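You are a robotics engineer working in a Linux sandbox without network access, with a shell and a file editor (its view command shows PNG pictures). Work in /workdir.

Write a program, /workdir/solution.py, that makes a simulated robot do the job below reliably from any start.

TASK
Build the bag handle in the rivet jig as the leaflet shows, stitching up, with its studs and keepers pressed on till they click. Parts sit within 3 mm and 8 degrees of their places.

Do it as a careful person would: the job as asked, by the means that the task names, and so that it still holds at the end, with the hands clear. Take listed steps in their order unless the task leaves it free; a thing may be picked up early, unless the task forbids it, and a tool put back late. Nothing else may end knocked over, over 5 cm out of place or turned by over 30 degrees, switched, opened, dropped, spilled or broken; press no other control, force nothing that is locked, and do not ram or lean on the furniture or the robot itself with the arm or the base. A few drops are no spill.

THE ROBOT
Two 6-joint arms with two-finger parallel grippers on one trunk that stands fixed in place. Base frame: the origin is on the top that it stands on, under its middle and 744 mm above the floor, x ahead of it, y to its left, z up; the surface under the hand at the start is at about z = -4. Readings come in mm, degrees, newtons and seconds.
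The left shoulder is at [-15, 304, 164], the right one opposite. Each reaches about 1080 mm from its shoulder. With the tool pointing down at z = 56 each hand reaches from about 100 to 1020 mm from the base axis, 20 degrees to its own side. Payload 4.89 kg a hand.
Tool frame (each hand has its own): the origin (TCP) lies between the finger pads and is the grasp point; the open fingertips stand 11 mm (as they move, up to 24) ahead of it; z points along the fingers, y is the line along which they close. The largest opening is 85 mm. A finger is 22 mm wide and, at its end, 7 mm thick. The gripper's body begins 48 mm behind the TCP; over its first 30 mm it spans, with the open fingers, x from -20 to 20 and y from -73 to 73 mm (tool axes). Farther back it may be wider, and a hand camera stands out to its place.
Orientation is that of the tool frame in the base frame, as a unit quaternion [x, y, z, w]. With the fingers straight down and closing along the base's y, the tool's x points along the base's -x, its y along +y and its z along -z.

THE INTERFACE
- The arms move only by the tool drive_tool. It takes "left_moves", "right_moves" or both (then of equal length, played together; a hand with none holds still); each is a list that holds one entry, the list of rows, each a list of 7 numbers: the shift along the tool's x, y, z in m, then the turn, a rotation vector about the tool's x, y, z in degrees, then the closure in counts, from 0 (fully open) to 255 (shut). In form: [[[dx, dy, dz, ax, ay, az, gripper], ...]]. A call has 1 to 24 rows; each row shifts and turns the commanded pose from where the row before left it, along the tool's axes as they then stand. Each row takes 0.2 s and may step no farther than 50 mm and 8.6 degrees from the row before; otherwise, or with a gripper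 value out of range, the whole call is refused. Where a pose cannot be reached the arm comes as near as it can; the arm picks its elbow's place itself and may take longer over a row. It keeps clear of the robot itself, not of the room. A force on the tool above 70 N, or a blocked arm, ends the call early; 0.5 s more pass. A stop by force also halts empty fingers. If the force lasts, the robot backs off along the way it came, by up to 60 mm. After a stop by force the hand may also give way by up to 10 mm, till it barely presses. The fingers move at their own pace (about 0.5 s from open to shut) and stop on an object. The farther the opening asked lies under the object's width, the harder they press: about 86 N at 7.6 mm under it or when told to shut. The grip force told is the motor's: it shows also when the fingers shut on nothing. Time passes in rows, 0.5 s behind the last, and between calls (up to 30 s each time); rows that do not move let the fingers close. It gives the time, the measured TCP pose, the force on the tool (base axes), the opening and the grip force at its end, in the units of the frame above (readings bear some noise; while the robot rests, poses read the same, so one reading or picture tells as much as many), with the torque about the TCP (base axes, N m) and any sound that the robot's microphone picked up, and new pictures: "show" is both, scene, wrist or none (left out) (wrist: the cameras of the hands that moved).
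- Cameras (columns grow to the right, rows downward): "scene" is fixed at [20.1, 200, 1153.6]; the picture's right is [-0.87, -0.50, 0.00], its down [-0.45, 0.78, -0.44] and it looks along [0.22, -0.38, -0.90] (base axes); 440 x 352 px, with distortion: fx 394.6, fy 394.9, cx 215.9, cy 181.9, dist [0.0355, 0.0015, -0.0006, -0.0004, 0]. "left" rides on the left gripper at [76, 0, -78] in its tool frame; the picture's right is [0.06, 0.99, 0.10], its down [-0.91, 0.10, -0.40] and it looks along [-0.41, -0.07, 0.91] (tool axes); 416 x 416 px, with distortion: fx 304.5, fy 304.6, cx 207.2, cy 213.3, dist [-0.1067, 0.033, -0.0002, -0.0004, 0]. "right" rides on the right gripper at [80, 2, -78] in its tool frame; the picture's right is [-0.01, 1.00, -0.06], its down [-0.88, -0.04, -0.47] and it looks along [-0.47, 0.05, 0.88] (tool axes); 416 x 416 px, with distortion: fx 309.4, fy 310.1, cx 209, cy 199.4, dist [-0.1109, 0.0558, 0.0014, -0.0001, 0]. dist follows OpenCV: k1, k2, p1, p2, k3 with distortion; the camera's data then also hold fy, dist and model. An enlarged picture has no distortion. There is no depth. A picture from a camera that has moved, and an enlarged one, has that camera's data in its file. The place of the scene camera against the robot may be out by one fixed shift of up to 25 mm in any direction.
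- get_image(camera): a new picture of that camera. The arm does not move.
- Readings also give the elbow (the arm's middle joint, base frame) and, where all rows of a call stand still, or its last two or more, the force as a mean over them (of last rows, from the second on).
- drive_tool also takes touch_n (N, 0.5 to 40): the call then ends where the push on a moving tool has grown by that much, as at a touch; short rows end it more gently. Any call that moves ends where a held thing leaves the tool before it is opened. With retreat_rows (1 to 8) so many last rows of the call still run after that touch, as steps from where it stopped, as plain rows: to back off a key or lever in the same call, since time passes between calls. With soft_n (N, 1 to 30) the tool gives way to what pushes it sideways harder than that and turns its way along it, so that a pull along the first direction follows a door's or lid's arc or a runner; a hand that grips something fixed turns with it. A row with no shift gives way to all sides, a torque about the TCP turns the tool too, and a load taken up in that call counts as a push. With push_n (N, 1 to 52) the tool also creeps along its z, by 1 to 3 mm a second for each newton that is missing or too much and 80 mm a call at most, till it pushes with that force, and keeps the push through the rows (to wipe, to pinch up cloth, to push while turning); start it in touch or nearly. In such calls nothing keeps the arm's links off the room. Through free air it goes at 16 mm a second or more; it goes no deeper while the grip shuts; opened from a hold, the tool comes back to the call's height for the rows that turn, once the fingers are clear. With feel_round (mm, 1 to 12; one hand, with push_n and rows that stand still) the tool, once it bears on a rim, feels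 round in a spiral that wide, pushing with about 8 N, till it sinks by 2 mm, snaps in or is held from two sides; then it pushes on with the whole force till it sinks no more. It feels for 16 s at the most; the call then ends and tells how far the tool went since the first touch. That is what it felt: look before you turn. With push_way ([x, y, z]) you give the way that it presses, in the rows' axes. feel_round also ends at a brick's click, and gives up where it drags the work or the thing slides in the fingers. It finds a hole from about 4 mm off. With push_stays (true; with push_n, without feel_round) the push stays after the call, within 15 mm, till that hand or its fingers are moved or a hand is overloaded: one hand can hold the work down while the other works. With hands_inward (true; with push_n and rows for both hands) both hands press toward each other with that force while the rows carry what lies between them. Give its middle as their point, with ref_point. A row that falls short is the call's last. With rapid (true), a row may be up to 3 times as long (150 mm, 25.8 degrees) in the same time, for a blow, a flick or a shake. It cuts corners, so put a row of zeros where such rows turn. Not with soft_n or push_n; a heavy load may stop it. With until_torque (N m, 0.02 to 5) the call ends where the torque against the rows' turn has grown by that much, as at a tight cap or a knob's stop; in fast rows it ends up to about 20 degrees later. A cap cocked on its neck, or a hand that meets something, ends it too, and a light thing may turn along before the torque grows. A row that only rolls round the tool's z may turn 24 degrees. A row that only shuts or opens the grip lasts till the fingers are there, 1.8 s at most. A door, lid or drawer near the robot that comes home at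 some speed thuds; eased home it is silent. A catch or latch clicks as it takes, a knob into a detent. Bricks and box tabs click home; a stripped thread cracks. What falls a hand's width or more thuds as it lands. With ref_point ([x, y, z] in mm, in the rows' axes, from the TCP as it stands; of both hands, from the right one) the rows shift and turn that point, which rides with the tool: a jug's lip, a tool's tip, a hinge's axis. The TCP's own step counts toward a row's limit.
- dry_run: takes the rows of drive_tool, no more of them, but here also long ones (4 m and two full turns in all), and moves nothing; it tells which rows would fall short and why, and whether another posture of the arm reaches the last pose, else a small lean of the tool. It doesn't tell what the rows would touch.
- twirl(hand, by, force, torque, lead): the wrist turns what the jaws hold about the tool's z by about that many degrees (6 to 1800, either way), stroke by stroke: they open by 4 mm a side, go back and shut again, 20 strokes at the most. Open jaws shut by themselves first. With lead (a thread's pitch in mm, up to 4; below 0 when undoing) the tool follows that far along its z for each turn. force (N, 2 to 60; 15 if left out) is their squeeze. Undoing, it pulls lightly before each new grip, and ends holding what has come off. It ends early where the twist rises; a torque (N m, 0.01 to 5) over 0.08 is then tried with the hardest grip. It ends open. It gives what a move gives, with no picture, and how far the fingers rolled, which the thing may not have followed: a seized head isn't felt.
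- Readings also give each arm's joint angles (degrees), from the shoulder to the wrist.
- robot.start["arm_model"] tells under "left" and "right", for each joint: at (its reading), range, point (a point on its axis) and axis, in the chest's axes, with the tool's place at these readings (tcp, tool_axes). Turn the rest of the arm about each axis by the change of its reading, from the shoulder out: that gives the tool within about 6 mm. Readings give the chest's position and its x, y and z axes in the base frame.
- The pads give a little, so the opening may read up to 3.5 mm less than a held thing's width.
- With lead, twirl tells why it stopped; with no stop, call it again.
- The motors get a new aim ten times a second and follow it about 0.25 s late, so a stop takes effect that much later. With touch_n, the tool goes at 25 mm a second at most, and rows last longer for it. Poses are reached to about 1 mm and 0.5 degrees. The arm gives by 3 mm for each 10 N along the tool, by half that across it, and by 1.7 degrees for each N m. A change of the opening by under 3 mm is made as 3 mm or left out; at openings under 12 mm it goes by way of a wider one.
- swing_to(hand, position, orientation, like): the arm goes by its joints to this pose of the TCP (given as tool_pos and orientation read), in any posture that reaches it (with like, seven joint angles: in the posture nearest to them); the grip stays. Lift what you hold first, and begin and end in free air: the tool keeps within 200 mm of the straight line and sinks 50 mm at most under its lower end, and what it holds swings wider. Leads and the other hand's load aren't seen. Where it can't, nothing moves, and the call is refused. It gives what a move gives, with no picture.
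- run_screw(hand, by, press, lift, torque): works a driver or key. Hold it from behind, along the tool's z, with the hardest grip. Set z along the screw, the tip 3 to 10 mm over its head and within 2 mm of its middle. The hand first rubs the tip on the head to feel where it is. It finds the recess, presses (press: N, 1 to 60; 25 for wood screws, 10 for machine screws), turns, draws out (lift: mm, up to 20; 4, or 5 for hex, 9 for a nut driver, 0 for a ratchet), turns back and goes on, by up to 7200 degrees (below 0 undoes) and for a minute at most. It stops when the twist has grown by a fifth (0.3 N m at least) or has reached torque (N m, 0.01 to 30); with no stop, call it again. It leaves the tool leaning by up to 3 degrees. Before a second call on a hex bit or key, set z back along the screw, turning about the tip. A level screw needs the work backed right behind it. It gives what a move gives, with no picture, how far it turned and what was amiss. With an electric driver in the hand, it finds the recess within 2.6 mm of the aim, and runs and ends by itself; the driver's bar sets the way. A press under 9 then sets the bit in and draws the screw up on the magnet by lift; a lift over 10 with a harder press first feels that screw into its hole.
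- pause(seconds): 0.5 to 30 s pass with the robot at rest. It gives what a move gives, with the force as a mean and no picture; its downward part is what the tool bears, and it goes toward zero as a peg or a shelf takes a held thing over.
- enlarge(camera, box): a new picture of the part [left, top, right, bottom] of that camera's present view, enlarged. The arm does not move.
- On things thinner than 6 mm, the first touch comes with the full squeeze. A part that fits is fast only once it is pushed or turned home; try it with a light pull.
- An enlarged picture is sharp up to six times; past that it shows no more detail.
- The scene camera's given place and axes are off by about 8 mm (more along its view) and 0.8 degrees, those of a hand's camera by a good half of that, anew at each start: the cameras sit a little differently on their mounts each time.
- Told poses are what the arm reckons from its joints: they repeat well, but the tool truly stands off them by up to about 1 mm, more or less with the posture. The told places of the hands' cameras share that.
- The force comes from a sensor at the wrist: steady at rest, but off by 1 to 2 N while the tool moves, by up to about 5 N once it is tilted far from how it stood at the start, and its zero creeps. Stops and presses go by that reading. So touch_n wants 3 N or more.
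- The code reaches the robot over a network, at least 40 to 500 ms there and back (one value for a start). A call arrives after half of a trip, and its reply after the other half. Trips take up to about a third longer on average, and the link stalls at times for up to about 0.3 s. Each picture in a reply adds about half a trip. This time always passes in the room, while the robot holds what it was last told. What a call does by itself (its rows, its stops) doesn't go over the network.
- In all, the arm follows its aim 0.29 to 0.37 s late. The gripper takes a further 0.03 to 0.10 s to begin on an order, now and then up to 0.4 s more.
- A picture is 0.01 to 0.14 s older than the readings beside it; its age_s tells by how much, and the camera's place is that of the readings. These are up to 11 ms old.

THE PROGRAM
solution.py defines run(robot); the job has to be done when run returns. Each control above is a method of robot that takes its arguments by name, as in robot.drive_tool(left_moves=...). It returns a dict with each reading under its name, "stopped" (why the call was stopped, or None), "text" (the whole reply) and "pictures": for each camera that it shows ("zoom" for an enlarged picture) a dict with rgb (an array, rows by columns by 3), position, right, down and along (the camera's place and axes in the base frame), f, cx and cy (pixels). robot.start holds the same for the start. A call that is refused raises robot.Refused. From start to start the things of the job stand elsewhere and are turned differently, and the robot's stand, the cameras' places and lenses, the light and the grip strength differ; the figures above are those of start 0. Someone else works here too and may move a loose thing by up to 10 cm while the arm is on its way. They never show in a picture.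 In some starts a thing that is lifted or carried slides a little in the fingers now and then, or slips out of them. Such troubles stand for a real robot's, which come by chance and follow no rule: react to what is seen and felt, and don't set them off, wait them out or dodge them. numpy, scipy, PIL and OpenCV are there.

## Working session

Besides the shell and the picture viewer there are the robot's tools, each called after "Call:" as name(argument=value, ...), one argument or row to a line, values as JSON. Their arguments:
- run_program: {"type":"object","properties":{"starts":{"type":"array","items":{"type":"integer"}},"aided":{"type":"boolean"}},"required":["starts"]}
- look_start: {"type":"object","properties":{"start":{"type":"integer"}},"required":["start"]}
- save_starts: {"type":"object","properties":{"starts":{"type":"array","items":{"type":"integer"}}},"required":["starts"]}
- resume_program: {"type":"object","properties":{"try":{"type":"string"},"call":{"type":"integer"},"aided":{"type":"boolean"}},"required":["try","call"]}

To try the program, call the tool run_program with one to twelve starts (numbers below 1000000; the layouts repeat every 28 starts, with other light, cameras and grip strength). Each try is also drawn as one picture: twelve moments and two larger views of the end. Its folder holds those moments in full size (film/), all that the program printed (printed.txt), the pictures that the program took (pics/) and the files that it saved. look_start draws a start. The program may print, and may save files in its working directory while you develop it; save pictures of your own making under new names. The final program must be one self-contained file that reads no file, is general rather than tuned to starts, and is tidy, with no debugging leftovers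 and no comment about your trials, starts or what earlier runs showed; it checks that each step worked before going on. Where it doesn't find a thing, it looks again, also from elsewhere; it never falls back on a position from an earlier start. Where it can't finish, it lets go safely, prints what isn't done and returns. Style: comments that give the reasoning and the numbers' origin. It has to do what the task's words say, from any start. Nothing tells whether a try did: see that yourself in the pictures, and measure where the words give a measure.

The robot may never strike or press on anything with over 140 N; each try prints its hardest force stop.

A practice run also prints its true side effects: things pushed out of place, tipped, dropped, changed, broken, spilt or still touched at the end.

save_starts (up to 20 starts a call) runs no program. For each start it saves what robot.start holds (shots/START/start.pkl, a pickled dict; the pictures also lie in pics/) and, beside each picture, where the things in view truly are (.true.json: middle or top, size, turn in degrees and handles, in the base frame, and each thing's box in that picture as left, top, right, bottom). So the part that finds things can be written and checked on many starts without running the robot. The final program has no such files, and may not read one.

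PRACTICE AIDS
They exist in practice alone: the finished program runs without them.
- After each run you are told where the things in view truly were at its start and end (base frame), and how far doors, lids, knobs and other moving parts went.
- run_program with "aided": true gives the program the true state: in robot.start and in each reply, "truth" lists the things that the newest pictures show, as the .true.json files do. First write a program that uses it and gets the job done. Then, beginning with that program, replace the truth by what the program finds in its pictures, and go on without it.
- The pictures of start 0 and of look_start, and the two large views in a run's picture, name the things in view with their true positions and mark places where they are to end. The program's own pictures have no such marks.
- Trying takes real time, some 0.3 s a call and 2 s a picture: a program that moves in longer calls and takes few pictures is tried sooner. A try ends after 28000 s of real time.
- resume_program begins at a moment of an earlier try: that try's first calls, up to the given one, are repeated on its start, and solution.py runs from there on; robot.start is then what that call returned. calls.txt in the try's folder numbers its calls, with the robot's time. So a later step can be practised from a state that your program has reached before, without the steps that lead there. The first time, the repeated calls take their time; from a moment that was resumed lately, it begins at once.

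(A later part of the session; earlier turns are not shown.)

```bash
cd /workdir && cat src/48_fit.py src/50_hand.py
```

```text
# ---------------------------------------------------------------------------------------------
# Fitting a part's outline to a close-up
# ---------------------------------------------------------------------------------------------
SHOWS_RIMS = 0.2  # a face that is turned to the camera less than this (cosine) shows no rims


class Edges:
    """The colour edges of a picture, for fitting a part that lies about where `part` does."""

    def __init__(self, picture, part):
        self.picture = picture
        self.per_mm = picture.focal[0] / np.linalg.norm(part.middle() - picture.pose()[0])
        self.blur = max(0.16 * self.per_mm, 0.8)
        self.bright, self.warmth, _ = cv2.split(colours(picture.rgb, self.blur))
        rgb = cv2.GaussianBlur(np.float32(picture.rgb), (0, 0), self.blur)
        if part.name == "black":  # wipe out the stitching, which outshines the edge beside it
            brush = cv2.getStructuringElement(cv2.MORPH_ELLIPSE, (int(4 * self.per_mm) | 1,) * 2)
            rgb = cv2.morphologyEx(rgb, cv2.MORPH_OPEN, brush)
        # Relative changes of brightness, warmth and redness. Dividing by a broad mean, rather
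        # than taking logarithms, leaves a blurred edge where it is.
        level = cv2.GaussianBlur(rgb, (0, 0), 6 * self.blur) + 10
        mix = np.float32([[1 / 3, 1.2, 1.2], [1 / 3, 0, -1.2], [1 / 3, -1.2, 0]])
        gx, gy = (cv2.Sobel(rgb, -1, *way) / level @ mix for way in ((1, 0), (0, 1)))
        self.tensor = np.dstack([(gx * gx).sum(2), 2 * (gx * gy).sum(2), (gy * gy).sum(2)])
        self.tensor /= np.median(self.tensor[..., ::2]) + 1e-7  # in units of the picture's grain
        self.hidden = np.float32(picture.fingers(0.6))

    def across(self, pixels, normals, tensor=None):
        """Edge strength across the outline: `pixels` holds a row for each of its points."""
        tensor = self.picture.sample(self.tensor if tensor is None else tensor, pixels)
        x, y = normals.T
        return np.sqrt(np.einsum("ijk,ki->ij", tensor, [x * x, x * y, y * y]).clip(0))

    def inside(self, part):
        return self.picture.cover([part.at(body) for body in part.kind.bodies])

    def brassy(self, part):
        """Whether the part is of a much warmer colour than the grey or blue around it."""
        inside = self.inside(part)
        around = self.picture.cover([part.box(3)]) & ~inside
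        return inside.any() and (np.percentile(self.warmth[inside], 70)
                                 > np.percentile(self.warmth[around], 30) + 0.4)

    def glinting(self, part):
        """Whether a lamp is mirrored in the part: nothing matt comes as near to white."""
        return (self.bright[self.inside(part)] > math.log(175)).any()

    def dyed(self, part, dye):
        """Whether the face of a piece of leather has one of the DYES."""
        low, high = part.bounds()
        face = part.at(corners(np.linspace(low[0] + 5, high[0] - 9, 40), (-6, 6), [LEATHER]))
        usual, leeway = DYES[dye]
        return (np.abs(self.picture.colour(face) - self.picture.hand.grey - usual) < leeway).all()

    def facing(self, part):
        """1 if the part's top faces the camera, -1 if its underside does."""
        toward = self.picture.pose()[0] - part.p
        return toward @ part.R[:, 2] / np.linalg.norm(toward)

    def outline(self, part):
        """Points (part's frame) on its visible outline and rims, and their normals (picture)."""
        picture, loops, hulls = self.picture, [], []
        for body in part.kind.bodies:
            pixels = np.float32(picture.project(part.at(body)))
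            order = cv2.convexHull(pixels, returnPoints=False)[:, 0]
            loops.append(evenly(body[order], int(12 * np.sqrt(np.ptp(body, axis=0).sum()))))
            hulls.append(pixels[order])
        loops += [rim for rim, side in part.kind.rims if side * self.facing(part) > SHOWS_RIMS]
        points, normals = [], []
        for index, loop in enumerate(loops):
            pixels = picture.project(part.at(loop))
            along = np.roll(pixels, 1, 0) - np.roll(pixels, -1, 0)
            free = picture.shows(part.at(loop)) & (picture.sample(self.hidden, pixels) == 0)
            for hull in (hulls[:index] + hulls[index + 1:]) if index < len(hulls) else ():
                free &= [cv2.pointPolygonTest(hull, tuple(pixel), True) < -0.1 for pixel in pixels]
            points.append(loop[free])
            normals.append((along[:, ::-1] * (1, -1) / np.hypot(*along.T)[:, None])[free])
        return np.vstack(points), np.vstack(normals)

    def search(self, seeds, ways, reach):
        """The seeds, each shifted along two ways to where it meets most edges; the best first."""
        step = max(np.sqrt(np.prod(reach)) / 14, 0.3)
        shifts = corners(*(np.arange(-r, r + step / 2, step) for r in reach)) @ ways
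        tensor = cv2.GaussianBlur(self.tensor, (0, 0), 0.4 * step * self.per_mm)
        found = []
        for seed in seeds:
            points, normals = self.outline(seed)
            if len(points) < 20:
                found.append((0, seed))
                continue
            skip = len(points) // 90 + 1
            pixels = self.picture.project(seed.at(points[::skip])[:, None] + shifts)
            strength = self.across(pixels, normals[::skip], tensor)
            scores = (strength / (strength + 8)).mean(0)
            found.append((scores.max(), seed.moved(shifts[scores.argmax()])))
        return [part for _, part in sorted(found, key=lambda pair: -pair[0])]

    def snap_to(self, part, band):
        """Outline points, their normals and the edges' pixels within `band` mm; the share found."""
        points, normals = self.outline(part)
        if len(points) < 20:
            return points[:0], normals[:0], normals[:0], 0.0
        offsets = np.linspace(-1, 1, 41) * max(band * self.per_mm, 1.5)
        pixels = self.picture.project(part.at(points))[:, None] + normals[:, None] * offsets[:, None]
        strength = self.across(pixels, normals)
        peak = strength.argmax(1)
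        edges = pixels[range(len(peak)), peak]
        # An edge has to stand out of the grain, and run along the outline to within 30 degrees.
        crossing = self.across(edges[:, None], normals[:, ::-1] * (1, -1))[:, 0]
        found = (peak % 40 > 0) & (strength.max(1) > np.maximum(3.5, 1.7 * crossing))
        return points[found], normals[found], edges[found], found.mean()

    def refine(self, part, axes, doubt, prior=None):
        """The pose near `part` that fits the edges; its trust is the share of them found.

        `doubt` says how far (mm, degrees) it may lie from `prior`, along and about the axes.
        """
        def posed(x):
            spin = cv2.Rodrigues(axes @ np.radians(x[3:]))[0]
            return Part(part.name, prior.p + axes @ x[:3], spin @ prior.R, part.scale)

        def misses(x):
            return ((self.picture.project(posed(x).at(points)) - edges) * normals).sum(1) / self.blur

        prior = prior or part
        x = np.r_[(part.p - prior.p) @ axes,
                  Rotation.from_matrix(part.R @ prior.R.T).as_rotvec(degrees=True) @ axes]
        for band in (2.5, 1.6) * (part.kind.holes > 1) + (1.0, 0.6, 0.4):
            points, normals, edges, _ = self.snap_to(posed(x), band)
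            for _ in range(4):  # Gauss-Newton, in which stray edges count little
                miss = misses(x)
                slopes = np.transpose([(misses(x + step) - miss) / 0.01 for step in 0.01 * np.eye(6)])
                weighed = slopes.T * 0.5 / (1 + (2 * miss / max(band, 1) ** 2) ** 2)
                pull = np.diag(1 / np.square(doubt))
                x = x - np.linalg.solve(weighed @ slopes + pull, weighed @ miss + pull @ x)
        fitted = posed(x)
        fitted.trust = self.snap_to(fitted, 0.3)[3]
        return fitted


def evenly(loop, count):
    """So many points at even steps round a closed line."""
    loop = np.vstack([loop, loop[:1]])
    run = np.r_[0, np.linalg.norm(np.diff(loop, axis=0), axis=1).cumsum()]
    steps = np.linspace(0, run[-1], count, endpoint=False)
    return np.transpose([np.interp(steps, run, column) for column in loop.T])


# ---------------------------------------------------------------------------------------------
# Moving a hand
# ---------------------------------------------------------------------------------------------
WIDE_OPEN = 85.0
HOLDING = 4.0  # the grip force reads 15 N or more on a part or when shut, else under 1 N
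ROW_SHIFT, ROW_TURN, ROWS_PER_CALL = 45.0, 8.0, 24  # a little under the interface's limits
TRAVEL_FLOOR = 58.0  # above all that lies on the table: the finished handle ends below z = 52
ROOMY = 36.0  # from this clearance of the ball model on, the robot never refuses a pose
TIGHT = 8.0  # and below this one a pose is not even asked for
OVER_LEAFLET = 335.0  # TCP height that clears the leaflet (at most 290 mm tall) wherever it is
# Where an idle arm waits (swing, reach, wrist height): folded over its foot or, to let the other
# hand at a part beside that foot, drawn up slim with its shoulder turned away.
RESTS = [(25, 300, OVER_LEAFLET + TOOL_LENGTH),
         *((swing, 200, 860) for swing in (0, 60, -60, 100, -100, 140, -140))]


@functools.lru_cache
def gripper_balls(opening):
    """The gripper's body (first seven balls), fingers, cable plug and camera, in the tool frame."""
    half, tip = opening / 2, fingertip(opening)
    finger = np.array([[0, half + 4, tip - 12, 12], [0, half + 10, tip - 40, 16],
                       [0, 38 + half / 3, -55, 22]])
    return np.vstack([rods(((0, 0, -250), (0, 0, -85), 40, 7)), finger, finger * (1, -1, 1, 1),
                      [[-35, 0, -88, 20], [80, 0, -85, 24]]])


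class Hand:
    """One arm with its gripper and camera."""

    def __init__(self, robot, name):
        self.robot, self.name, self.sign = robot, name, 1 if name == "left" else -1
        self.other = None
        self.jig = None
        self.hold(None)
        self.snapped = False  # whether the microphone has heard a part snap on
        self.camera_error = np.zeros(6)
        self.grey = None  # the colour in which its camera shows the jig's steel bar
        self.asked_opening = WIDE_OPEN
        self.read(robot.start)
        self.obstacles = []  # convex bodies, each as the equations of its faces
        self.blocked = []  # places at which the hand has met something unforeseen
        self.visited = []  # the poses from which it has set out since it last rested
        self.lens = robot.start["pictures"][name]
        first = Picture(self, self.lens)
        self.camera_place = self.R.T @ (first.told_place - self.p)
        self.camera_axes = self.R.T @ first.told_axes
        self.rests = [Posture(self.sign, [*rest, 0, 90, 0]) for rest in RESTS]
        for rest in self.rests:
            rest.body = self.body(rest)

    def call(self, control, **arguments):
        reply = getattr(self.robot, control)(**arguments)
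        TRUTH[0] = reply.get("truth")
        self.snapped |= "snap" in (reply.get("heard") or "")
        return reply

    def read(self, reply):
        self.reply = reply
        self.p = np.array(reply[self.name + "_tool_pos"], float)
        self.R = Rotation.from_quat(reply[self.name + "_orientation"]).as_matrix()
        self.force = np.array(reply[self.name + "_contact_force"], float)
        self.opening = reply[self.name + "_width"]
        self.gripping = reply[self.name + "_grip_force"] > HOLDING and self.opening > 2
        self.now = self.posture(self.p, self.R)
        self.now.body = self.body(self.now)

    def hold(self, part):
        """Note what the fingers hold, as a part in the tool frame."""
        self.held, self.load = part, part.balls() if part else np.zeros((0, 4))

    # -- clearance

    def fence(self, obstacles):
        """Keep off these bodies from now on, and give up the rests to which they bar the way."""
        self.obstacles = obstacles
        self.rests[2:] = [rest for rest in self.rests[2:] if all(
            self.clearance(posture, None) >= ROOMY
            for posture in self.leg(self.rests[1].numbers, rest.numbers))]

    def balls(self, posture, opening=None):
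        """Balls round the wrist, gripper, camera and load."""
        tool = np.vstack([gripper_balls(round(opening or self.opening)), self.load])
        tool[:, :3] = tool[:, :3] @ posture.R.T + posture.p
        return np.vstack([tool, posture.outer])

    def posture(self, p, R):
        return Posture.of(self.sign, p, R)

    def body(self, posture, opening=None):
        return np.vstack([posture.inner, posture.middle, self.balls(posture, opening)])

    def clearance(self, posture, other, opening=None):
        """Least distance from itself, the obstacles and the other arm (in a posture, if given)."""
        if not posture.valid or any(np.linalg.norm(posture.p - p) < 40 for p in self.blocked):
            return -np.inf
        hand = self.balls(posture, opening)
        arm = np.vstack([hand, posture.middle])
        # The mast and the obstacles are drawn generously, so they need less room.
        gaps = [gap(hand, posture.inner), gap(hand[7:-9], posture.middle), gap(arm, MAST) + 20]
        for faces in self.obstacles:
            outside = (arm[:, :3] @ faces[:, :3].T + faces[:, 3]).max(1)
            gaps.append((outside - arm[:, 3]).min() + 10)
        if other:
            gaps.append(gap(np.vstack([arm, posture.inner]), other.body))
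        return min(gaps)

    # -- paths

    def leg(self, start, end):
        """Postures from one set of numbers to another, some 25 mm or 7 degrees apart."""
        change = end - start
        arc = np.radians(change[0]) * np.hypot(max(start[1], end[1]), WRIST_SIDE)
        count = int(max(np.linalg.norm([arc, *change[1:3]]) / 25, np.abs(change[3:]).sum() / 7)) + 1
        return (Posture(self.sign, start + change * (i + 1) / count) for i in range(count))

    def route(self, p, R):
        """Poses that lead to (p, R) through free air, or None: direct, lifted or drawn in."""
        start, end, other = self.now, self.posture(p, R), self.other.now
        if self.clearance(end, other) < TIGHT:
            return None
        need = min(ROOMY, max(self.clearance(start, other), 0), self.clearance(end, other)) - 3
        floor = min(TRAVEL_FLOOR, self.lowest(start), self.lowest(end)) - 3
        a, b = start.numbers, end.numbers
        top = max(a[2], b[2]) + 20

        def via(numbers, height, reach=None, swing=None):
            return np.r_[swing or numbers[0], reach or numbers[1], height, numbers[3:]]

        def detours():
            yield []
            yield [via((a + b) / 2, top + 20)]
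            yield [via(a, top), via(b, top)]
            for height, reach in [*itertools.product((top, 450, 620), (380, 300, 480)), (800, 200)]:
                yield [via((a + b) / 2, height, reach)]
                for swing in (None, (a[0] + b[0]) / 2, -25):  # where the wrist does its turning
                    yield [via(a, height, reach, swing), via(b, height, reach, swing)]
                yield [via(a, height), via(a, height, reach), via(b, height, reach), via(b, height)]

        for detour in detours():
            stops, path = [a, *detour, b], []
            for posture in itertools.chain(*map(self.leg, stops, stops[1:])):
                if self.clearance(posture, other) < need or self.lowest(posture) < floor:
                    break
                path.append((posture.p, posture.R))
            else:
                return path
        return None

    def lowest(self, posture):
        balls = self.balls(posture)
        return (balls[:, 2] - balls[:, 3]).min()

    def rows(self, poses, shift=ROW_SHIFT, swing=ROW_TURN):
        """The interface's rows from the present pose through the given ones."""
        rows, p, R = [], self.p, self.R
        for index, (next_p, next_R) in enumerate(poses):
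            if index + 1 < len(poses) and np.linalg.norm(poses[index + 1][0] - p) < shift \
                    and angle_between(R, poses[index + 1][1]) < swing:
                continue
            spin = Rotation.from_matrix(R.T @ next_R).as_rotvec(degrees=True)
            count = int(max(np.linalg.norm(next_p - p) / shift, np.linalg.norm(spin) / swing)) + 1
            for _ in range(count):
                rows.append((np.r_[R.T @ (next_p - p) / 1000, spin] / count).tolist())
                R = R @ Rotation.from_rotvec(spin / count, degrees=True).as_matrix()
            p = next_p
        return rows

    def feasible(self, poses, last=()):
        """Whether the robot itself agrees to the poses (thinned to fit one call) and `last`."""
        picks = np.unique(np.linspace(0, len(poses) - 1, 20 - len(last)).round().astype(int))
        rows, p, R = [], self.p, self.R
        for next_p, next_R in [poses[i] for i in picks] + list(last):
            spin = Rotation.from_matrix(R.T @ next_R).as_rotvec(degrees=True)
            rows.append([*map(float, np.r_[R.T @ (next_p - p) / 1000, spin]), 128.0])
            p, R = next_p, next_R
        verdict = self.call("dry_run", **{self.name + "_moves": [rows]})["text"]
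        if "fall short" in verdict: note("  dry", len(rows), verdict[:150].replace("\n", " "))
        return "fall short" not in verdict

    # -- moves

    def drive(self, poses, shift=ROW_SHIFT, opening=None, rest=0, **options):
        """Go through the poses, then stand for `rest` rows. Returns why it stopped, or None."""
        if opening is not None:
            self.asked_opening = opening
        counts = float(np.clip(255 * (1 - self.asked_opening / WIDE_OPEN), 0, 255))
        rows = [row + [counts] for row in self.rows(poses, shift) + [[0.0] * 6] * rest]
        for first in range(0, len(rows), ROWS_PER_CALL):
            moves = {self.name + "_moves": [rows[first:first + ROWS_PER_CALL]]}
            self.read(self.call("drive_tool", **moves, **options))
            odd(self, moves, options)
            if self.held and not self.gripping:
                lost = self.held.moved(self.p, self.R)
                self.hold(None)
                raise Mishap(lost, "slipped out of the fingers")
            if self.reply["stopped"]:
                break
        return self.reply["stopped"]

    def travel(self, p, R, opening=None, then=()):
        """Go to a pose through free air, if there is a way and the poses `then` can follow."""
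        path = self.route(p, R)
        if path is None or not self.feasible(path, then):
            note("  no way", self.name, p, "route" if path is None else "dry run")
            return False
        path.insert(0, (self.p, self.R))
        self.visited.append(path[0])
        # A load goes at half speed, as one would carry a small loose thing.
        stopped = self.drive(path[1:], ROW_SHIFT / (1.8 if self.held else 1), opening, rest=1)
        if stopped or np.linalg.norm(self.p - p) > 8:
            note("travel off", self.name, stopped, self.p - p)
        if stopped:  # back along the way that is known to be free
            reached = np.argmin([np.linalg.norm(self.p - place) for place, _ in path])
            met = self.p
            self.drive(path[reached::-1], rest=1)
            if np.linalg.norm(self.p - met) > 60:
                self.blocked.append(met)
        return not stopped and np.linalg.norm(self.p - p) < 15

    def go_to_any(self, poses, room=ROOMY, opening=None):
        """Go to the first of the poses that has the room and a way to it."""
        return any(self.clearance(self.posture(p, R), self.other.now, opening) >= room
                   and self.travel(p, R, opening) for p, R in poses)

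    def go_to_rest(self, rest):
        there = (np.linalg.norm(self.p - rest.p) < 20 and angle_between(self.R, rest.R) < 10
                 or gap(rest.body, self.other.now.body) >= ROOMY and self.travel(rest.p, rest.R))
        if there:
            self.visited = []
        return there

    def withdraw(self):
        """Go to the first rest; out of a cramped corner, by the way that led into it."""
        return self.go_to_rest(self.rests[0]) or any(
            self.travel(p + max(TRAVEL_FLOOR - self.lowest(self.posture(p, R)), 0) * UP, R)
            and self.go_to_rest(self.rests[0]) for p, R in self.visited[:-6:-1])

    def park(self, rest=None):
        """Go to a rest. If the arms are in each other's way, they withdraw in turn."""
        rest = rest or self.rests[0]
        return rest is self.now or self.go_to_rest(rest) or any(
            hand.withdraw() and self.go_to_rest(rest) for hand in (self.other, self, self.other))

    def trouble(self, poses, opening=None):
        """How awkward the poses are (0: not at all), and where the other arm had best be."""
        postures = [self.posture(p, R) for p, R in poses]
        own = min(self.clearance(posture, None, opening) for posture in postures)
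        if own < TIGHT:
            return np.inf, None
        body, options = np.vstack([self.body(posture, opening) for posture in postures]), []
        for bother, rest in zip([0, 5, *range(12, 30)], [self.other.now, *self.other.rests]):
            room = min(own, gap(body, rest.body))
            options.append((bother + 2 * max(ROOMY + 4 - room, 0) if room >= TIGHT else np.inf, rest))
            if room >= min(own, ROOMY + 4):
                break
        cost, rest = min(options, key=lambda option: option[0])
        # Keep the wrist's last joint near its middle, and spare it needless turning.
        roll, present = postures[0].numbers[5], self.now.numbers[5]
        return cost + abs(roll - present) / 40 + abs(roll) / 60 + max(abs(roll) - 150, 0), rest

    def squeeze(self, opening):
        """Move only the fingers."""
        self.drive([], opening=opening, rest=1)

    def press(self, force, rows, **options):
        """Bear straight down, however the hand leans."""
        self.drive([], rest=rows, push_n=force, push_way=(-UP @ self.R).tolist(), **options)

    def rise(self, height, pace=ROW_SHIFT):
        return self.drive([(self.p + height * UP, self.R)], shift=pace)

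    def back_off(self, distance, pace):
        """Draw the fingers back along their own length."""
        return self.drive([(self.p - distance * self.R[:, 2], self.R)], shift=pace)

    # -- camera

    def preview(self, p=None, R=None):
        """The geometry of the picture that the camera would take from a pose."""
        p, R = self.p if p is None else p, self.R if R is None else R
        right, down, along = (R @ self.camera_axes).T
        picture = Picture(self, dict(self.lens, position=p + R @ self.camera_place,
                                     right=right, down=down, along=along))
        picture.tool_p, picture.tool_R = p, R
        return picture

    def snap(self):
        return Picture(self, self.call("get_image", camera=self.name)["pictures"][self.name])

    def zoom(self, points):
        """An enlarged picture of the square round the points, six times at the most."""
        pixels, size = self.preview().project(points), self.lens["rgb"].shape[0]
        low, high = pixels.min(0).clip(0, size), pixels.max(0).clip(0, size)
        side = int(np.clip((high - low).max(), size / 6, size))
        left, top = map(int, ((low + high - side) / 2).clip(0, size - side))
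        reply = self.call("enlarge", camera=self.name, box=[left, top, left + side, top + side])
        return Picture(self, reply["pictures"]["zoom"])

    def camera_at(self, place, R):
        """The TCP position that brings the camera to a place."""
        return np.asarray(place, float) - R @ self.camera_place
```

```bash
cd /workdir && cat src/60_cell.py src/70_find.py
```

```text
# ---------------------------------------------------------------------------------------------
# Getting to know the workplace
# ---------------------------------------------------------------------------------------------
TOLD_TABLE = -4.0  # the table's height to within 10 mm, until it has been measured
TABLE = np.array([[-110.0, -770.0], [780.0, 740.0]])  # corners of the area to be searched
OVERHANG = 70.0  # the arms may pass the table's sides by this much; walls and shelves stand off more
HOVER = 85.0  # with the TCP this high over a thing, the hand camera looks right at it


def cube(middle, half, height=0.0):
    return middle + corners((-half, half), (-half, half), (0, height))


def in_sight(place, points, balls, spare=8.0):
    """Which of the points can be seen from `place` past the balls."""
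    rays = points - place
    length = np.linalg.norm(rays, axis=1, keepdims=True)
    centres = balls[:, :3] - place
    along = (rays / length @ centres.T)
    across = (centres ** 2).sum(1) - along ** 2
    return ~((along > 0) & (along < length) & (across < (balls[:, 3] + spare) ** 2)).any(1)


class Workplace:
    """Both hands and what they have learnt about the leaflet and the jig."""

    def __init__(self, robot):
        self.left, self.right = self.hands = Hand(robot, "left"), Hand(robot, "right")
        self.left.other, self.right.other = self.right, self.left
        self.table, self.scale = TOLD_TABLE, 1.0
        self.leaflet = None
        self.borders = np.zeros((0, 4))  # of the table, as planes that face inward

    def table_view(self, picture, z, grain=2.0):
        """A top view of the table, in which the robot and the leaflet count as unseen."""
        frame = picture.on_level(corners(*[(0, len(picture.rgb))] * 2), z)[:, :2].clip(*TABLE)
        low, high = frame.min(0), frame.max(0)
        view = TopView(picture, at_height((low + high) / 2, z), (high - low) / 2 + 10, grain)
        coarse = view.points[::4, ::4]
        free = self.unhidden(picture, coarse.reshape(-1, 3), picture.hand.other.now)
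        free = np.kron(free.reshape(coarse.shape[:2]), np.ones((4, 4), bool))
        view.seen &= free[:view.seen.shape[0], :view.seen.shape[1]]
        return view

    def on_table(self, points, margin):
        return (points @ self.borders[:, :3].T + self.borders[:, 3] > margin).all(1)

    def unhidden(self, picture, points, other_arm):
        hand = picture.hand
        own = hand.posture(picture.tool_p, picture.tool_R)
        balls = np.vstack([own.inner, own.middle, other_arm.body, MAST])
        free = picture.shows(points) & self.on_table(points, 5)
        free[free] = in_sight(picture.pose()[0], points[free], balls)
        screen = np.float32(picture.cover([self.leaflet]) | picture.fingers())
        return free & (picture.sample(screen, picture.project(points)) == 0)

    def side_border(self, picture, outward):
        """The plane at which the table's wood ends, or the picture does, in a direction."""
        start = at_height(picture.tool_p, self.table) - 100 * outward
        view = TopView(picture, start + 250 * outward, (250, 200), 5, bearing(outward))
        view.seen &= self.unhidden(picture, view.points.reshape(-1, 3),
                                   picture.hand.other.now).reshape(view.seen.shape)
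        warmth = view.colours[..., 1]
        wood = view.seen & (warmth > np.median(warmth[:24][view.seen[:24]]) - 0.15)
        wooden = wood.sum(1) > 0.25 * view.seen.sum(1) + 3
        # Strips that lie on the table make gaps too, but none of 60 mm.
        beyond = ndimage.binary_opening(~np.r_[wooden, [False] * 12], np.ones(12))
        reach = start @ outward + view.grain * beyond.argmax()
        foot = ARM_FOOT * (1, picture.hand.sign, 1) @ outward + 75  # that stands on the table
        note("border", picture.hand.name, reach, foot)
        return [*-outward, max(reach, foot)]

    def fence(self, sheet, sides):
        """Make obstacles of the leaflet and of the room round the table, to which it is square."""
        self.leaflet = leaflet_corners(sheet, self.table)
        back = heading(sheet[2])
        self.borders = np.array([[*-back, back @ self.leaflet[-1]]])  # a wall is right behind it
        self.borders = np.vstack([self.borders, *(
            self.side_border(side, heading(sheet[2] + 90 * side.hand.sign)) for side in sides)])
        walls = self.borders + np.outer((0, OVERHANG, OVERHANG), (0, 0, 0, 1))
        for hand in self.hands:
            hand.fence([ConvexHull(self.leaflet).equations, *walls[:, None]])
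            note("rests", [round(r.numbers[0]) for r in hand.rests])

    def read_leaflet(self):
        """Find the leaflet and the table's sides. Returns the long strips from the bottom up."""
        for hand in self.hands:
            hand.rise(max(OVER_LEAFLET - hand.p[2], 0))
        if not (self.right.park() and self.left.park()):
            raise Failed("the arms find no way to their rests")
        sides = [keep("side", hand.snap()) for hand in self.hands]
        hand = self.left
        guesses = corners(range(380, 660, 14), range(-330, 340, 15), range(-21, 22, 7),
                          range(380, 480, 25))
        for y, yaw in ((20, 0), (150, 20), (-100, -20), (20, 0)):
            R = aim(yaw, 24)
            if not hand.go_to_any((hand.camera_at((x, y, 460), R), R) for x in (180, 240, 300)):
                continue
            sheet, fit = match_sheet(keep("leaflet", hand.snap()), self.table, guesses)
            if fit < 0.75:  # a true match correlates with about 0.95
                continue
            self.fence(sheet, sides)
            # Face it squarely, with the fingers swung up out of the way of its top row.
            place = at_height(sheet, 380) - 250 * heading(sheet[2])
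            hand.go_to_any((hand.camera_at(place, R), R)
                           for R in (aim(sheet[2], tilt) for tilt in (38, 32)))
            picture = keep("sheet", hand.zoom(self.leaflet[:4]))
            sheet, fit = match_sheet(picture, self.table, sheet + corners(*[(-8, 0, 8)] * 2, [0], [0]))
            order = read_order(picture, sheet, self.table) if fit > 0.75 else None
            note("leaflet", sheet, fit, order)
            if order:
                return order
        raise Failed("the leaflet could not be read")

    def find_jig(self):
        """The jig to within about 10 mm, from its blue plate."""
        hand = self.left
        places = [(310, 0), (310, 200), (310, -150), (220, 0), (420, 0)]
        for _ in range(8):
            place = at_height(places.pop(0), 440) if places else None
            if place is None or not hand.go_to_any(
                    (hand.camera_at(place, R), R) for R in (aim(yaw, -22) for yaw in (0, -90, -45))):
                continue
            plate = find_plate(self.table_view(keep("jig", hand.snap()), self.table + PLATE_TOP))
            note("plate", plate)
            if plate and 0.87 < plate.length / PLATE[0] < 1.14 and plate.whole:
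                return Jig([*plate.middle[:2], self.table + BAR_TOP, plate.yaw % 180,
                            plate.length / PLATE[0]])
            if plate and apart(plate.middle, place) > 25:
                places.insert(0, plate.middle)
        raise Failed("the jig was not found")

    def calibrate(self, hand, rough):
        """Find how the hand's camera truly sits, and the jig, from views of the empty pockets.

        Turning the hand about its own axis shows the camera's offset across it, tilting it the
        offset along it, and near and far views its angles.
        """
        hand.other.park()
        hand.jig, sightings = rough, []
        ahead = bearing(rough.middle - ARM_FOOT * (1, hand.sign, 1)) + 15 * hand.sign
        views = [(0, 0, 0, 190), (0, 0, -22, 80), (0, 0, 25, 80), (0, 0, 0, 45),
                 (0, 120, 0, HOVER), (0, 0, 0, HOVER), (0, -120, 0, HOVER),
                 (-100, -30, 0, HOVER), (100, -30, 0, HOVER)]
        spare_views = [(0, 60, 15, 120), (0, -60, -15, 120), (50, 90, 0, 60), (-50, -90, 0, 60)]
        for count, (along, yaw, tilt, distance) in enumerate(views + spare_views, 1):
            target = hand.jig.at((along * hand.sign, 0, 0))
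            turns = [aim(ahead + hand.sign * yaw + more, tilt) for more in (0, -25, 25, -50, 50)]
            if hand.go_to_any(((target - distance * R[:, 2], R) for R in turns), opening=WIDE_OPEN):
                near = np.abs(POCKETS - along * hand.sign) < (130 if count == 1 else 60)
                picture = keep("calib", hand.zoom(np.vstack([cube(p, 16) for p in hand.jig.pockets()[near]])))
                sightings += find_pockets(picture, hand.jig, 14 if count < 7 else 8)
            if len(sightings) >= 3:
                hand.camera_error, hand.jig, misses = adjust(sightings, rough)
                good = {id(sighting[0]) for sighting, miss in zip(sightings, misses) if miss < 0.6}
                if count >= len(views) and len(good) >= len(views) - 1:
                    break
        else:
            raise Failed(f"the {hand.name} camera could not be calibrated on the jig's pockets")
        note("calib", hand.name, count, len(sightings), hand.camera_error, hand.jig.numbers, round(hand.jig.scale, 4), "miss", np.mean(misses), np.max(misses), "r", np.median(RINGS) / hand.jig.scale)
        bar = hand.jig.at(corners(range(-160, 160), (-9, 9), [0]))
        hand.grey = np.median([picture.colour(bar) for picture, _, _ in sightings], 0)
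        self.table, self.scale = hand.jig.table, hand.jig.scale


# ---------------------------------------------------------------------------------------------
# Keeping track of the loose parts
# ---------------------------------------------------------------------------------------------
REST_HEIGHT = 18.0  # of the rests on which the leather lies, to about 2 mm
POST_HEIGHT = 16.0  # above the bar


def overlap(one, other):
    return flat_gap(one.balls(), other.balls()) < -3


def on_robot(point):
    """Whether a place is on the feet of the arms or the mast, whose bolts pass for small parts."""
    return (apart(point, (0, 0)) < 65 or point[0] < 10
            or np.abs(np.abs(point[:2]) - ARM_FOOT[:2]).max() < 92)


class Stock:
    """Where loose parts have been sighted, and how often each bit of the table has been seen."""

    def __init__(self, place):
        self.place, self.jig = place, place.left.jig
        self.sightings, self.refuted = [], []
        self.built = {}  # the parts that are in place, by their seats
        self.in_the_way = [self.jig.balls()]
        self.upset = False  # once something has gone wrong, parts may also lie on the jig
        self.strays = set()  # the sightings made since then: these parts may lie on any face
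        self.missing = None  # the part that last went astray, as it was last known
        cells = corners(*(np.arange(low, high, 30) for low, high in TABLE.T), [place.table])
        self.cells = cells[place.on_table(cells, 20)]
        self.dice = np.random.default_rng(0)
        self.focus_on(self.jig.middle, 650)

    # -- what is known to be there

    def slabs(self):
        """The corners of the jig's plate and bar and of the leather on it, from the bottom up."""
        return self.jig.slabs() + [part.box() for part in self.built.values() if part.kind.holes]

    def ground(self, points):
        """The height of the table, the jig or the handle under each point."""
        heights = np.full(len(points), self.jig.table)
        for slab in self.slabs():
            start, sides = slab[0, :2], slab[[2, 4], :2] - slab[0, :2]
            within = (np.asarray(points)[:, :2] - start) @ np.linalg.inv(sides)
            heights[((within > 0) & (within < 1)).all(1)] = slab[:, 2].max()
        return heights

    def levels(self, part):
        """The heights at which a part that was sighted here might rest."""
        around = part.middle() + corners(*[range(-24, 25, 8)] * 2, [0])
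        levels = {part.foot(), *self.ground(np.vstack([around, part.balls()[:, :3]]))}
        levels.add(self.jig.table + PLATE_TOP)  # the boards of the rests are about as thick
        if part.kind.holes:
            levels.add(self.jig.table + REST_HEIGHT)
            if self.jig.covers(part.balls()[:, :3]).any():
                levels.add(self.jig.middle[2] + POST_HEIGHT)
        levels = sorted(levels)
        return [level for level, lower in zip(levels, [-np.inf] + levels) if level > lower + 1.5]

    def oddness(self, part):
        """1 if a loose part cannot lie like this, in the air or inside something; 0 if it well may."""
        ground = self.ground(np.vstack([part.middle(), part.box(), part.balls()[:, :3]]))
        solid = [other.middle() for other in self.built.values()
                 if other.name == part.name or other.name == "stud" and not part.kind.holes]
        solid += [box.mean(0) for box in self.jig.fittings() if not part.kind.holes]
        # The rests, the posts and the arms' base plates are not counted as ground.
        raised = part.foot() - ground.max() - REST_HEIGHT * bool(part.kind.holes)
        if raised > 9 or part.middle()[2] + 4 < ground[0] \
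                or any(apart(middle, part.middle()) < 7 for middle in solid):
            return 1.0
        sunk = ground[0] - part.foot() - POCKET_DEPTH * (part.name == "post")
        return 0.12 * (raised > 3 or sunk > 3 and not part.kind.holes)

    def neighbours(self, of=None):
        """Balls round the things that the fingers must miss when they go for a part."""
        loose = [part for name in KINDS for trust, part in self.likely(name)
                 if trust > 0.5 and not (of and overlap(of, part))]
        return np.vstack(self.in_the_way + [part.balls() for part in (*loose, *self.built.values())])

    # -- sightings

    def paint_out_jig(self, view):
        """Give the jig and the handle the table's colour, so that only what lies on them shows."""
        def under(*bodies):
            return view.lay(np.float32(view.picture.cover(bodies))) > 0.5

        built = self.built.values()
        covered = under(*self.jig.fittings(), *(part.box() for part in built if not part.kind.holes),
                        *(part.at(RING) for part in built if part.name == "tab"))
        foreign = np.zeros_like(covered)
        for slab in reversed(self.slabs()):
            top = under(slab[1::2]) & view.seen & ~ndimage.binary_dilation(covered)
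            if self.upset and top.any():
                # Shade only darkens a face; a thing on it is brighter or of another tint.
                change = view.colours - np.median(view.colours[top], 0)
                foreign |= top & ((change[..., 0] > 0.4) | (np.abs(change[..., 1:]).max(2) > 0.22))
            covered |= under(slab)
        foreign = ndimage.binary_dilation(ndimage.binary_opening(foreign, np.ones((3, 3))))
        view.colours[ndimage.binary_dilation(covered, iterations=2) & ~foreign] = wood_colour(view)

    def scan(self, picture):
        """Note the parts that a picture shows."""
        place = self.place
        for spot, foot, grain in ((spot_leather, REST_HEIGHT, 3.0), (spot_metal, 0, 1.5)):
            view = place.table_view(picture, place.table + max(foot + 3, 7), grain)
            if view.seen.sum() > 400:
                self.paint_out_jig(view)
                for name, middle, yaw, trust in spot(view, place.scale):
                    level = max(place.table + foot, *self.ground([middle]))
                    self.add(Part(name, at_height(middle, level), turn("z", yaw), place.scale, trust))

    def add(self, part):
        """Note a sighting, with a trust that allows for where such a part is to be expected."""
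        def twin(other):
            return other.name == part.name and overlap(other, part)

        if self.missing and self.missing.name == part.name:  # a fallen part is harder to spot
            part.trust **= 1 - 0.5 * math.exp(-(apart(part.p, self.missing.p) / 150) ** 2)
        if part.trust < 0.15:
            return
        part.trust *= 0.5 ** (sum(map(twin, self.refuted)) + 1.5 * on_robot(part.p))
        twins = list(filter(twin, self.sightings))
        if part.trust >= max([other.trust for other in twins] + [0.1]):
            self.sightings = [other for other in self.sightings if other not in twins] + [part]
            if self.upset and self.strays.issuperset(twins):
                self.strays.add(part)

    def expect(self, part):
        """Note where a part should have come to rest. It is the next of its kind to be taken."""
        settled = part.turned(turn("z", part.yaw) @ turn("y", part.lie))
        ground = self.ground([settled.middle()])[0] + REST_HEIGHT * bool(part.kind.holes)
        settled = settled.moved((settled.foot().clip(self.jig.table, ground) - settled.foot()) * UP)
        settled.trust = 1.0
        self.sightings.append(settled)
        self.strays.add(settled)

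    def forget(self, part):
        """Strike out what was sighted at a part's place, but not the parts that lie on or under it."""
        self.sightings = [other for other in self.sightings if not overlap(other, part)
                          or bool(other.kind.holes) != bool(part.kind.holes) and other.trust > 0.7]

    def likely(self, name):
        """Sightings of one kind as (trust, part), the likeliest first."""
        leather = [part for part in self.sightings if part.kind.holes and part.trust > 0.6]
        rated = []
        for part in self.sightings:
            if part.name == name:
                # Rails, rings and holes pass for small parts, and a piece of the core for a tab.
                doubtful = any(other.kind.holes > part.kind.holes
                               and flat_gap(other.balls(), part.balls()) < 8 for other in leather)
                rated.append((part.trust * (0.5 if doubtful else 1), part))
        return sorted(rated, key=lambda pair: -pair[0])

    # -- searching

    def focus_on(self, point, spread):
        """Begin a new search, which starts within `spread` of the point and widens as it goes on."""
        self.focus, self.spread, self.least_trust = point, spread, 0.6
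        self.looks = np.zeros(len(self.cells))

    def look(self):
        """Scan the picture that shows most of what has been seen least round the focus."""
        place, views = self.place, []
        x, y, _ = (self.cells - self.focus).T
        worth = 0.15 ** self.looks * np.exp(-(x / min(self.spread, 330)) ** 2 - (y / self.spread) ** 2)
        wanted = worth > worth.max() / 30
        cells, worth = self.cells[wanted], worth[wanted]
        farthest = min(200 + self.spread, 440)
        self.spread, self.least_trust = min(1.4 * self.spread, 650), 0.88 * self.least_trust
        for cell in self.dice.choice(cells, 90, p=worth / worth.sum()):
            for hand in place.hands:
                R = aim(self.dice.uniform(-180, 180), self.dice.triangular(-24, -24, 5))
                sight = self.dice.uniform(0.8, 1) * farthest * R @ hand.camera_axes[:, 2]
                p, rest = hand.camera_at(cell - sight, R), hand.other.rests[0]
                if hand.clearance(hand.posture(p, R), rest) > ROOMY + 10 and p[0] > 50:
                    shown = place.unhidden(hand.preview(p, R), cells, rest)
                    busy = np.linalg.norm(hand.other.p - rest.p) < 20
                    views.append((worth[shown].sum() * (1.3 if busy else 1), hand, rest, p, R))
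        for _, hand, rest, p, R in sorted(views, key=lambda view: -view[0])[:8]:
            if hand.other.park(rest) and hand.travel(p, R, WIDE_OPEN):
                picture = keep("survey", hand.snap(), built=[(b.name, b.p, b.R, b.scale) for b in self.built.values()])
                self.scan(picture)
                # A part at the edge of the view may be missed, so that counts as less of a look.
                self.looks += np.mean([place.unhidden(picture, self.cells + shift, hand.other.now)
                                       for shift in corners((-16, 16), (-16, 16), [10])], 0) ** 3
                note("view", len(LOG) - 1, hand.name, p, (self.looks < 1).sum(), "t", hand.reply["t"])
                break
        self.looks[wanted] += 0.15  # or places that no camera can see would be tried for ever

    def look_round(self, part):
        """Look for a part that has gone astray."""
        self.upset, self.missing = True, part
        self.focus_on(part.middle(), 80 + np.ptp(part.box(), axis=0).max() / 2)
        self.look()
        self.look()

    def survey(self, wanted):
        """Look round until the wanted numbers of parts have been sighted well."""
        for _ in range(9):
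            if all(sum(trust > 0.7 for trust, _ in self.likely(name)) >= count
                   for name, count in wanted.items()):
                break
            self.look()
        self.least_trust = 0.45

    def best(self, name):
        """Take the likeliest sighting of a kind off the list; for a poor one, look on first."""
        for _ in range(22):
            trust, part = (self.likely(name) + [(0, None)])[0]
            if trust > self.least_trust:
                self.sightings.remove(part)
                return part
            self.look()
        raise Failed(f"no {KINDS[name].title} was found")
```

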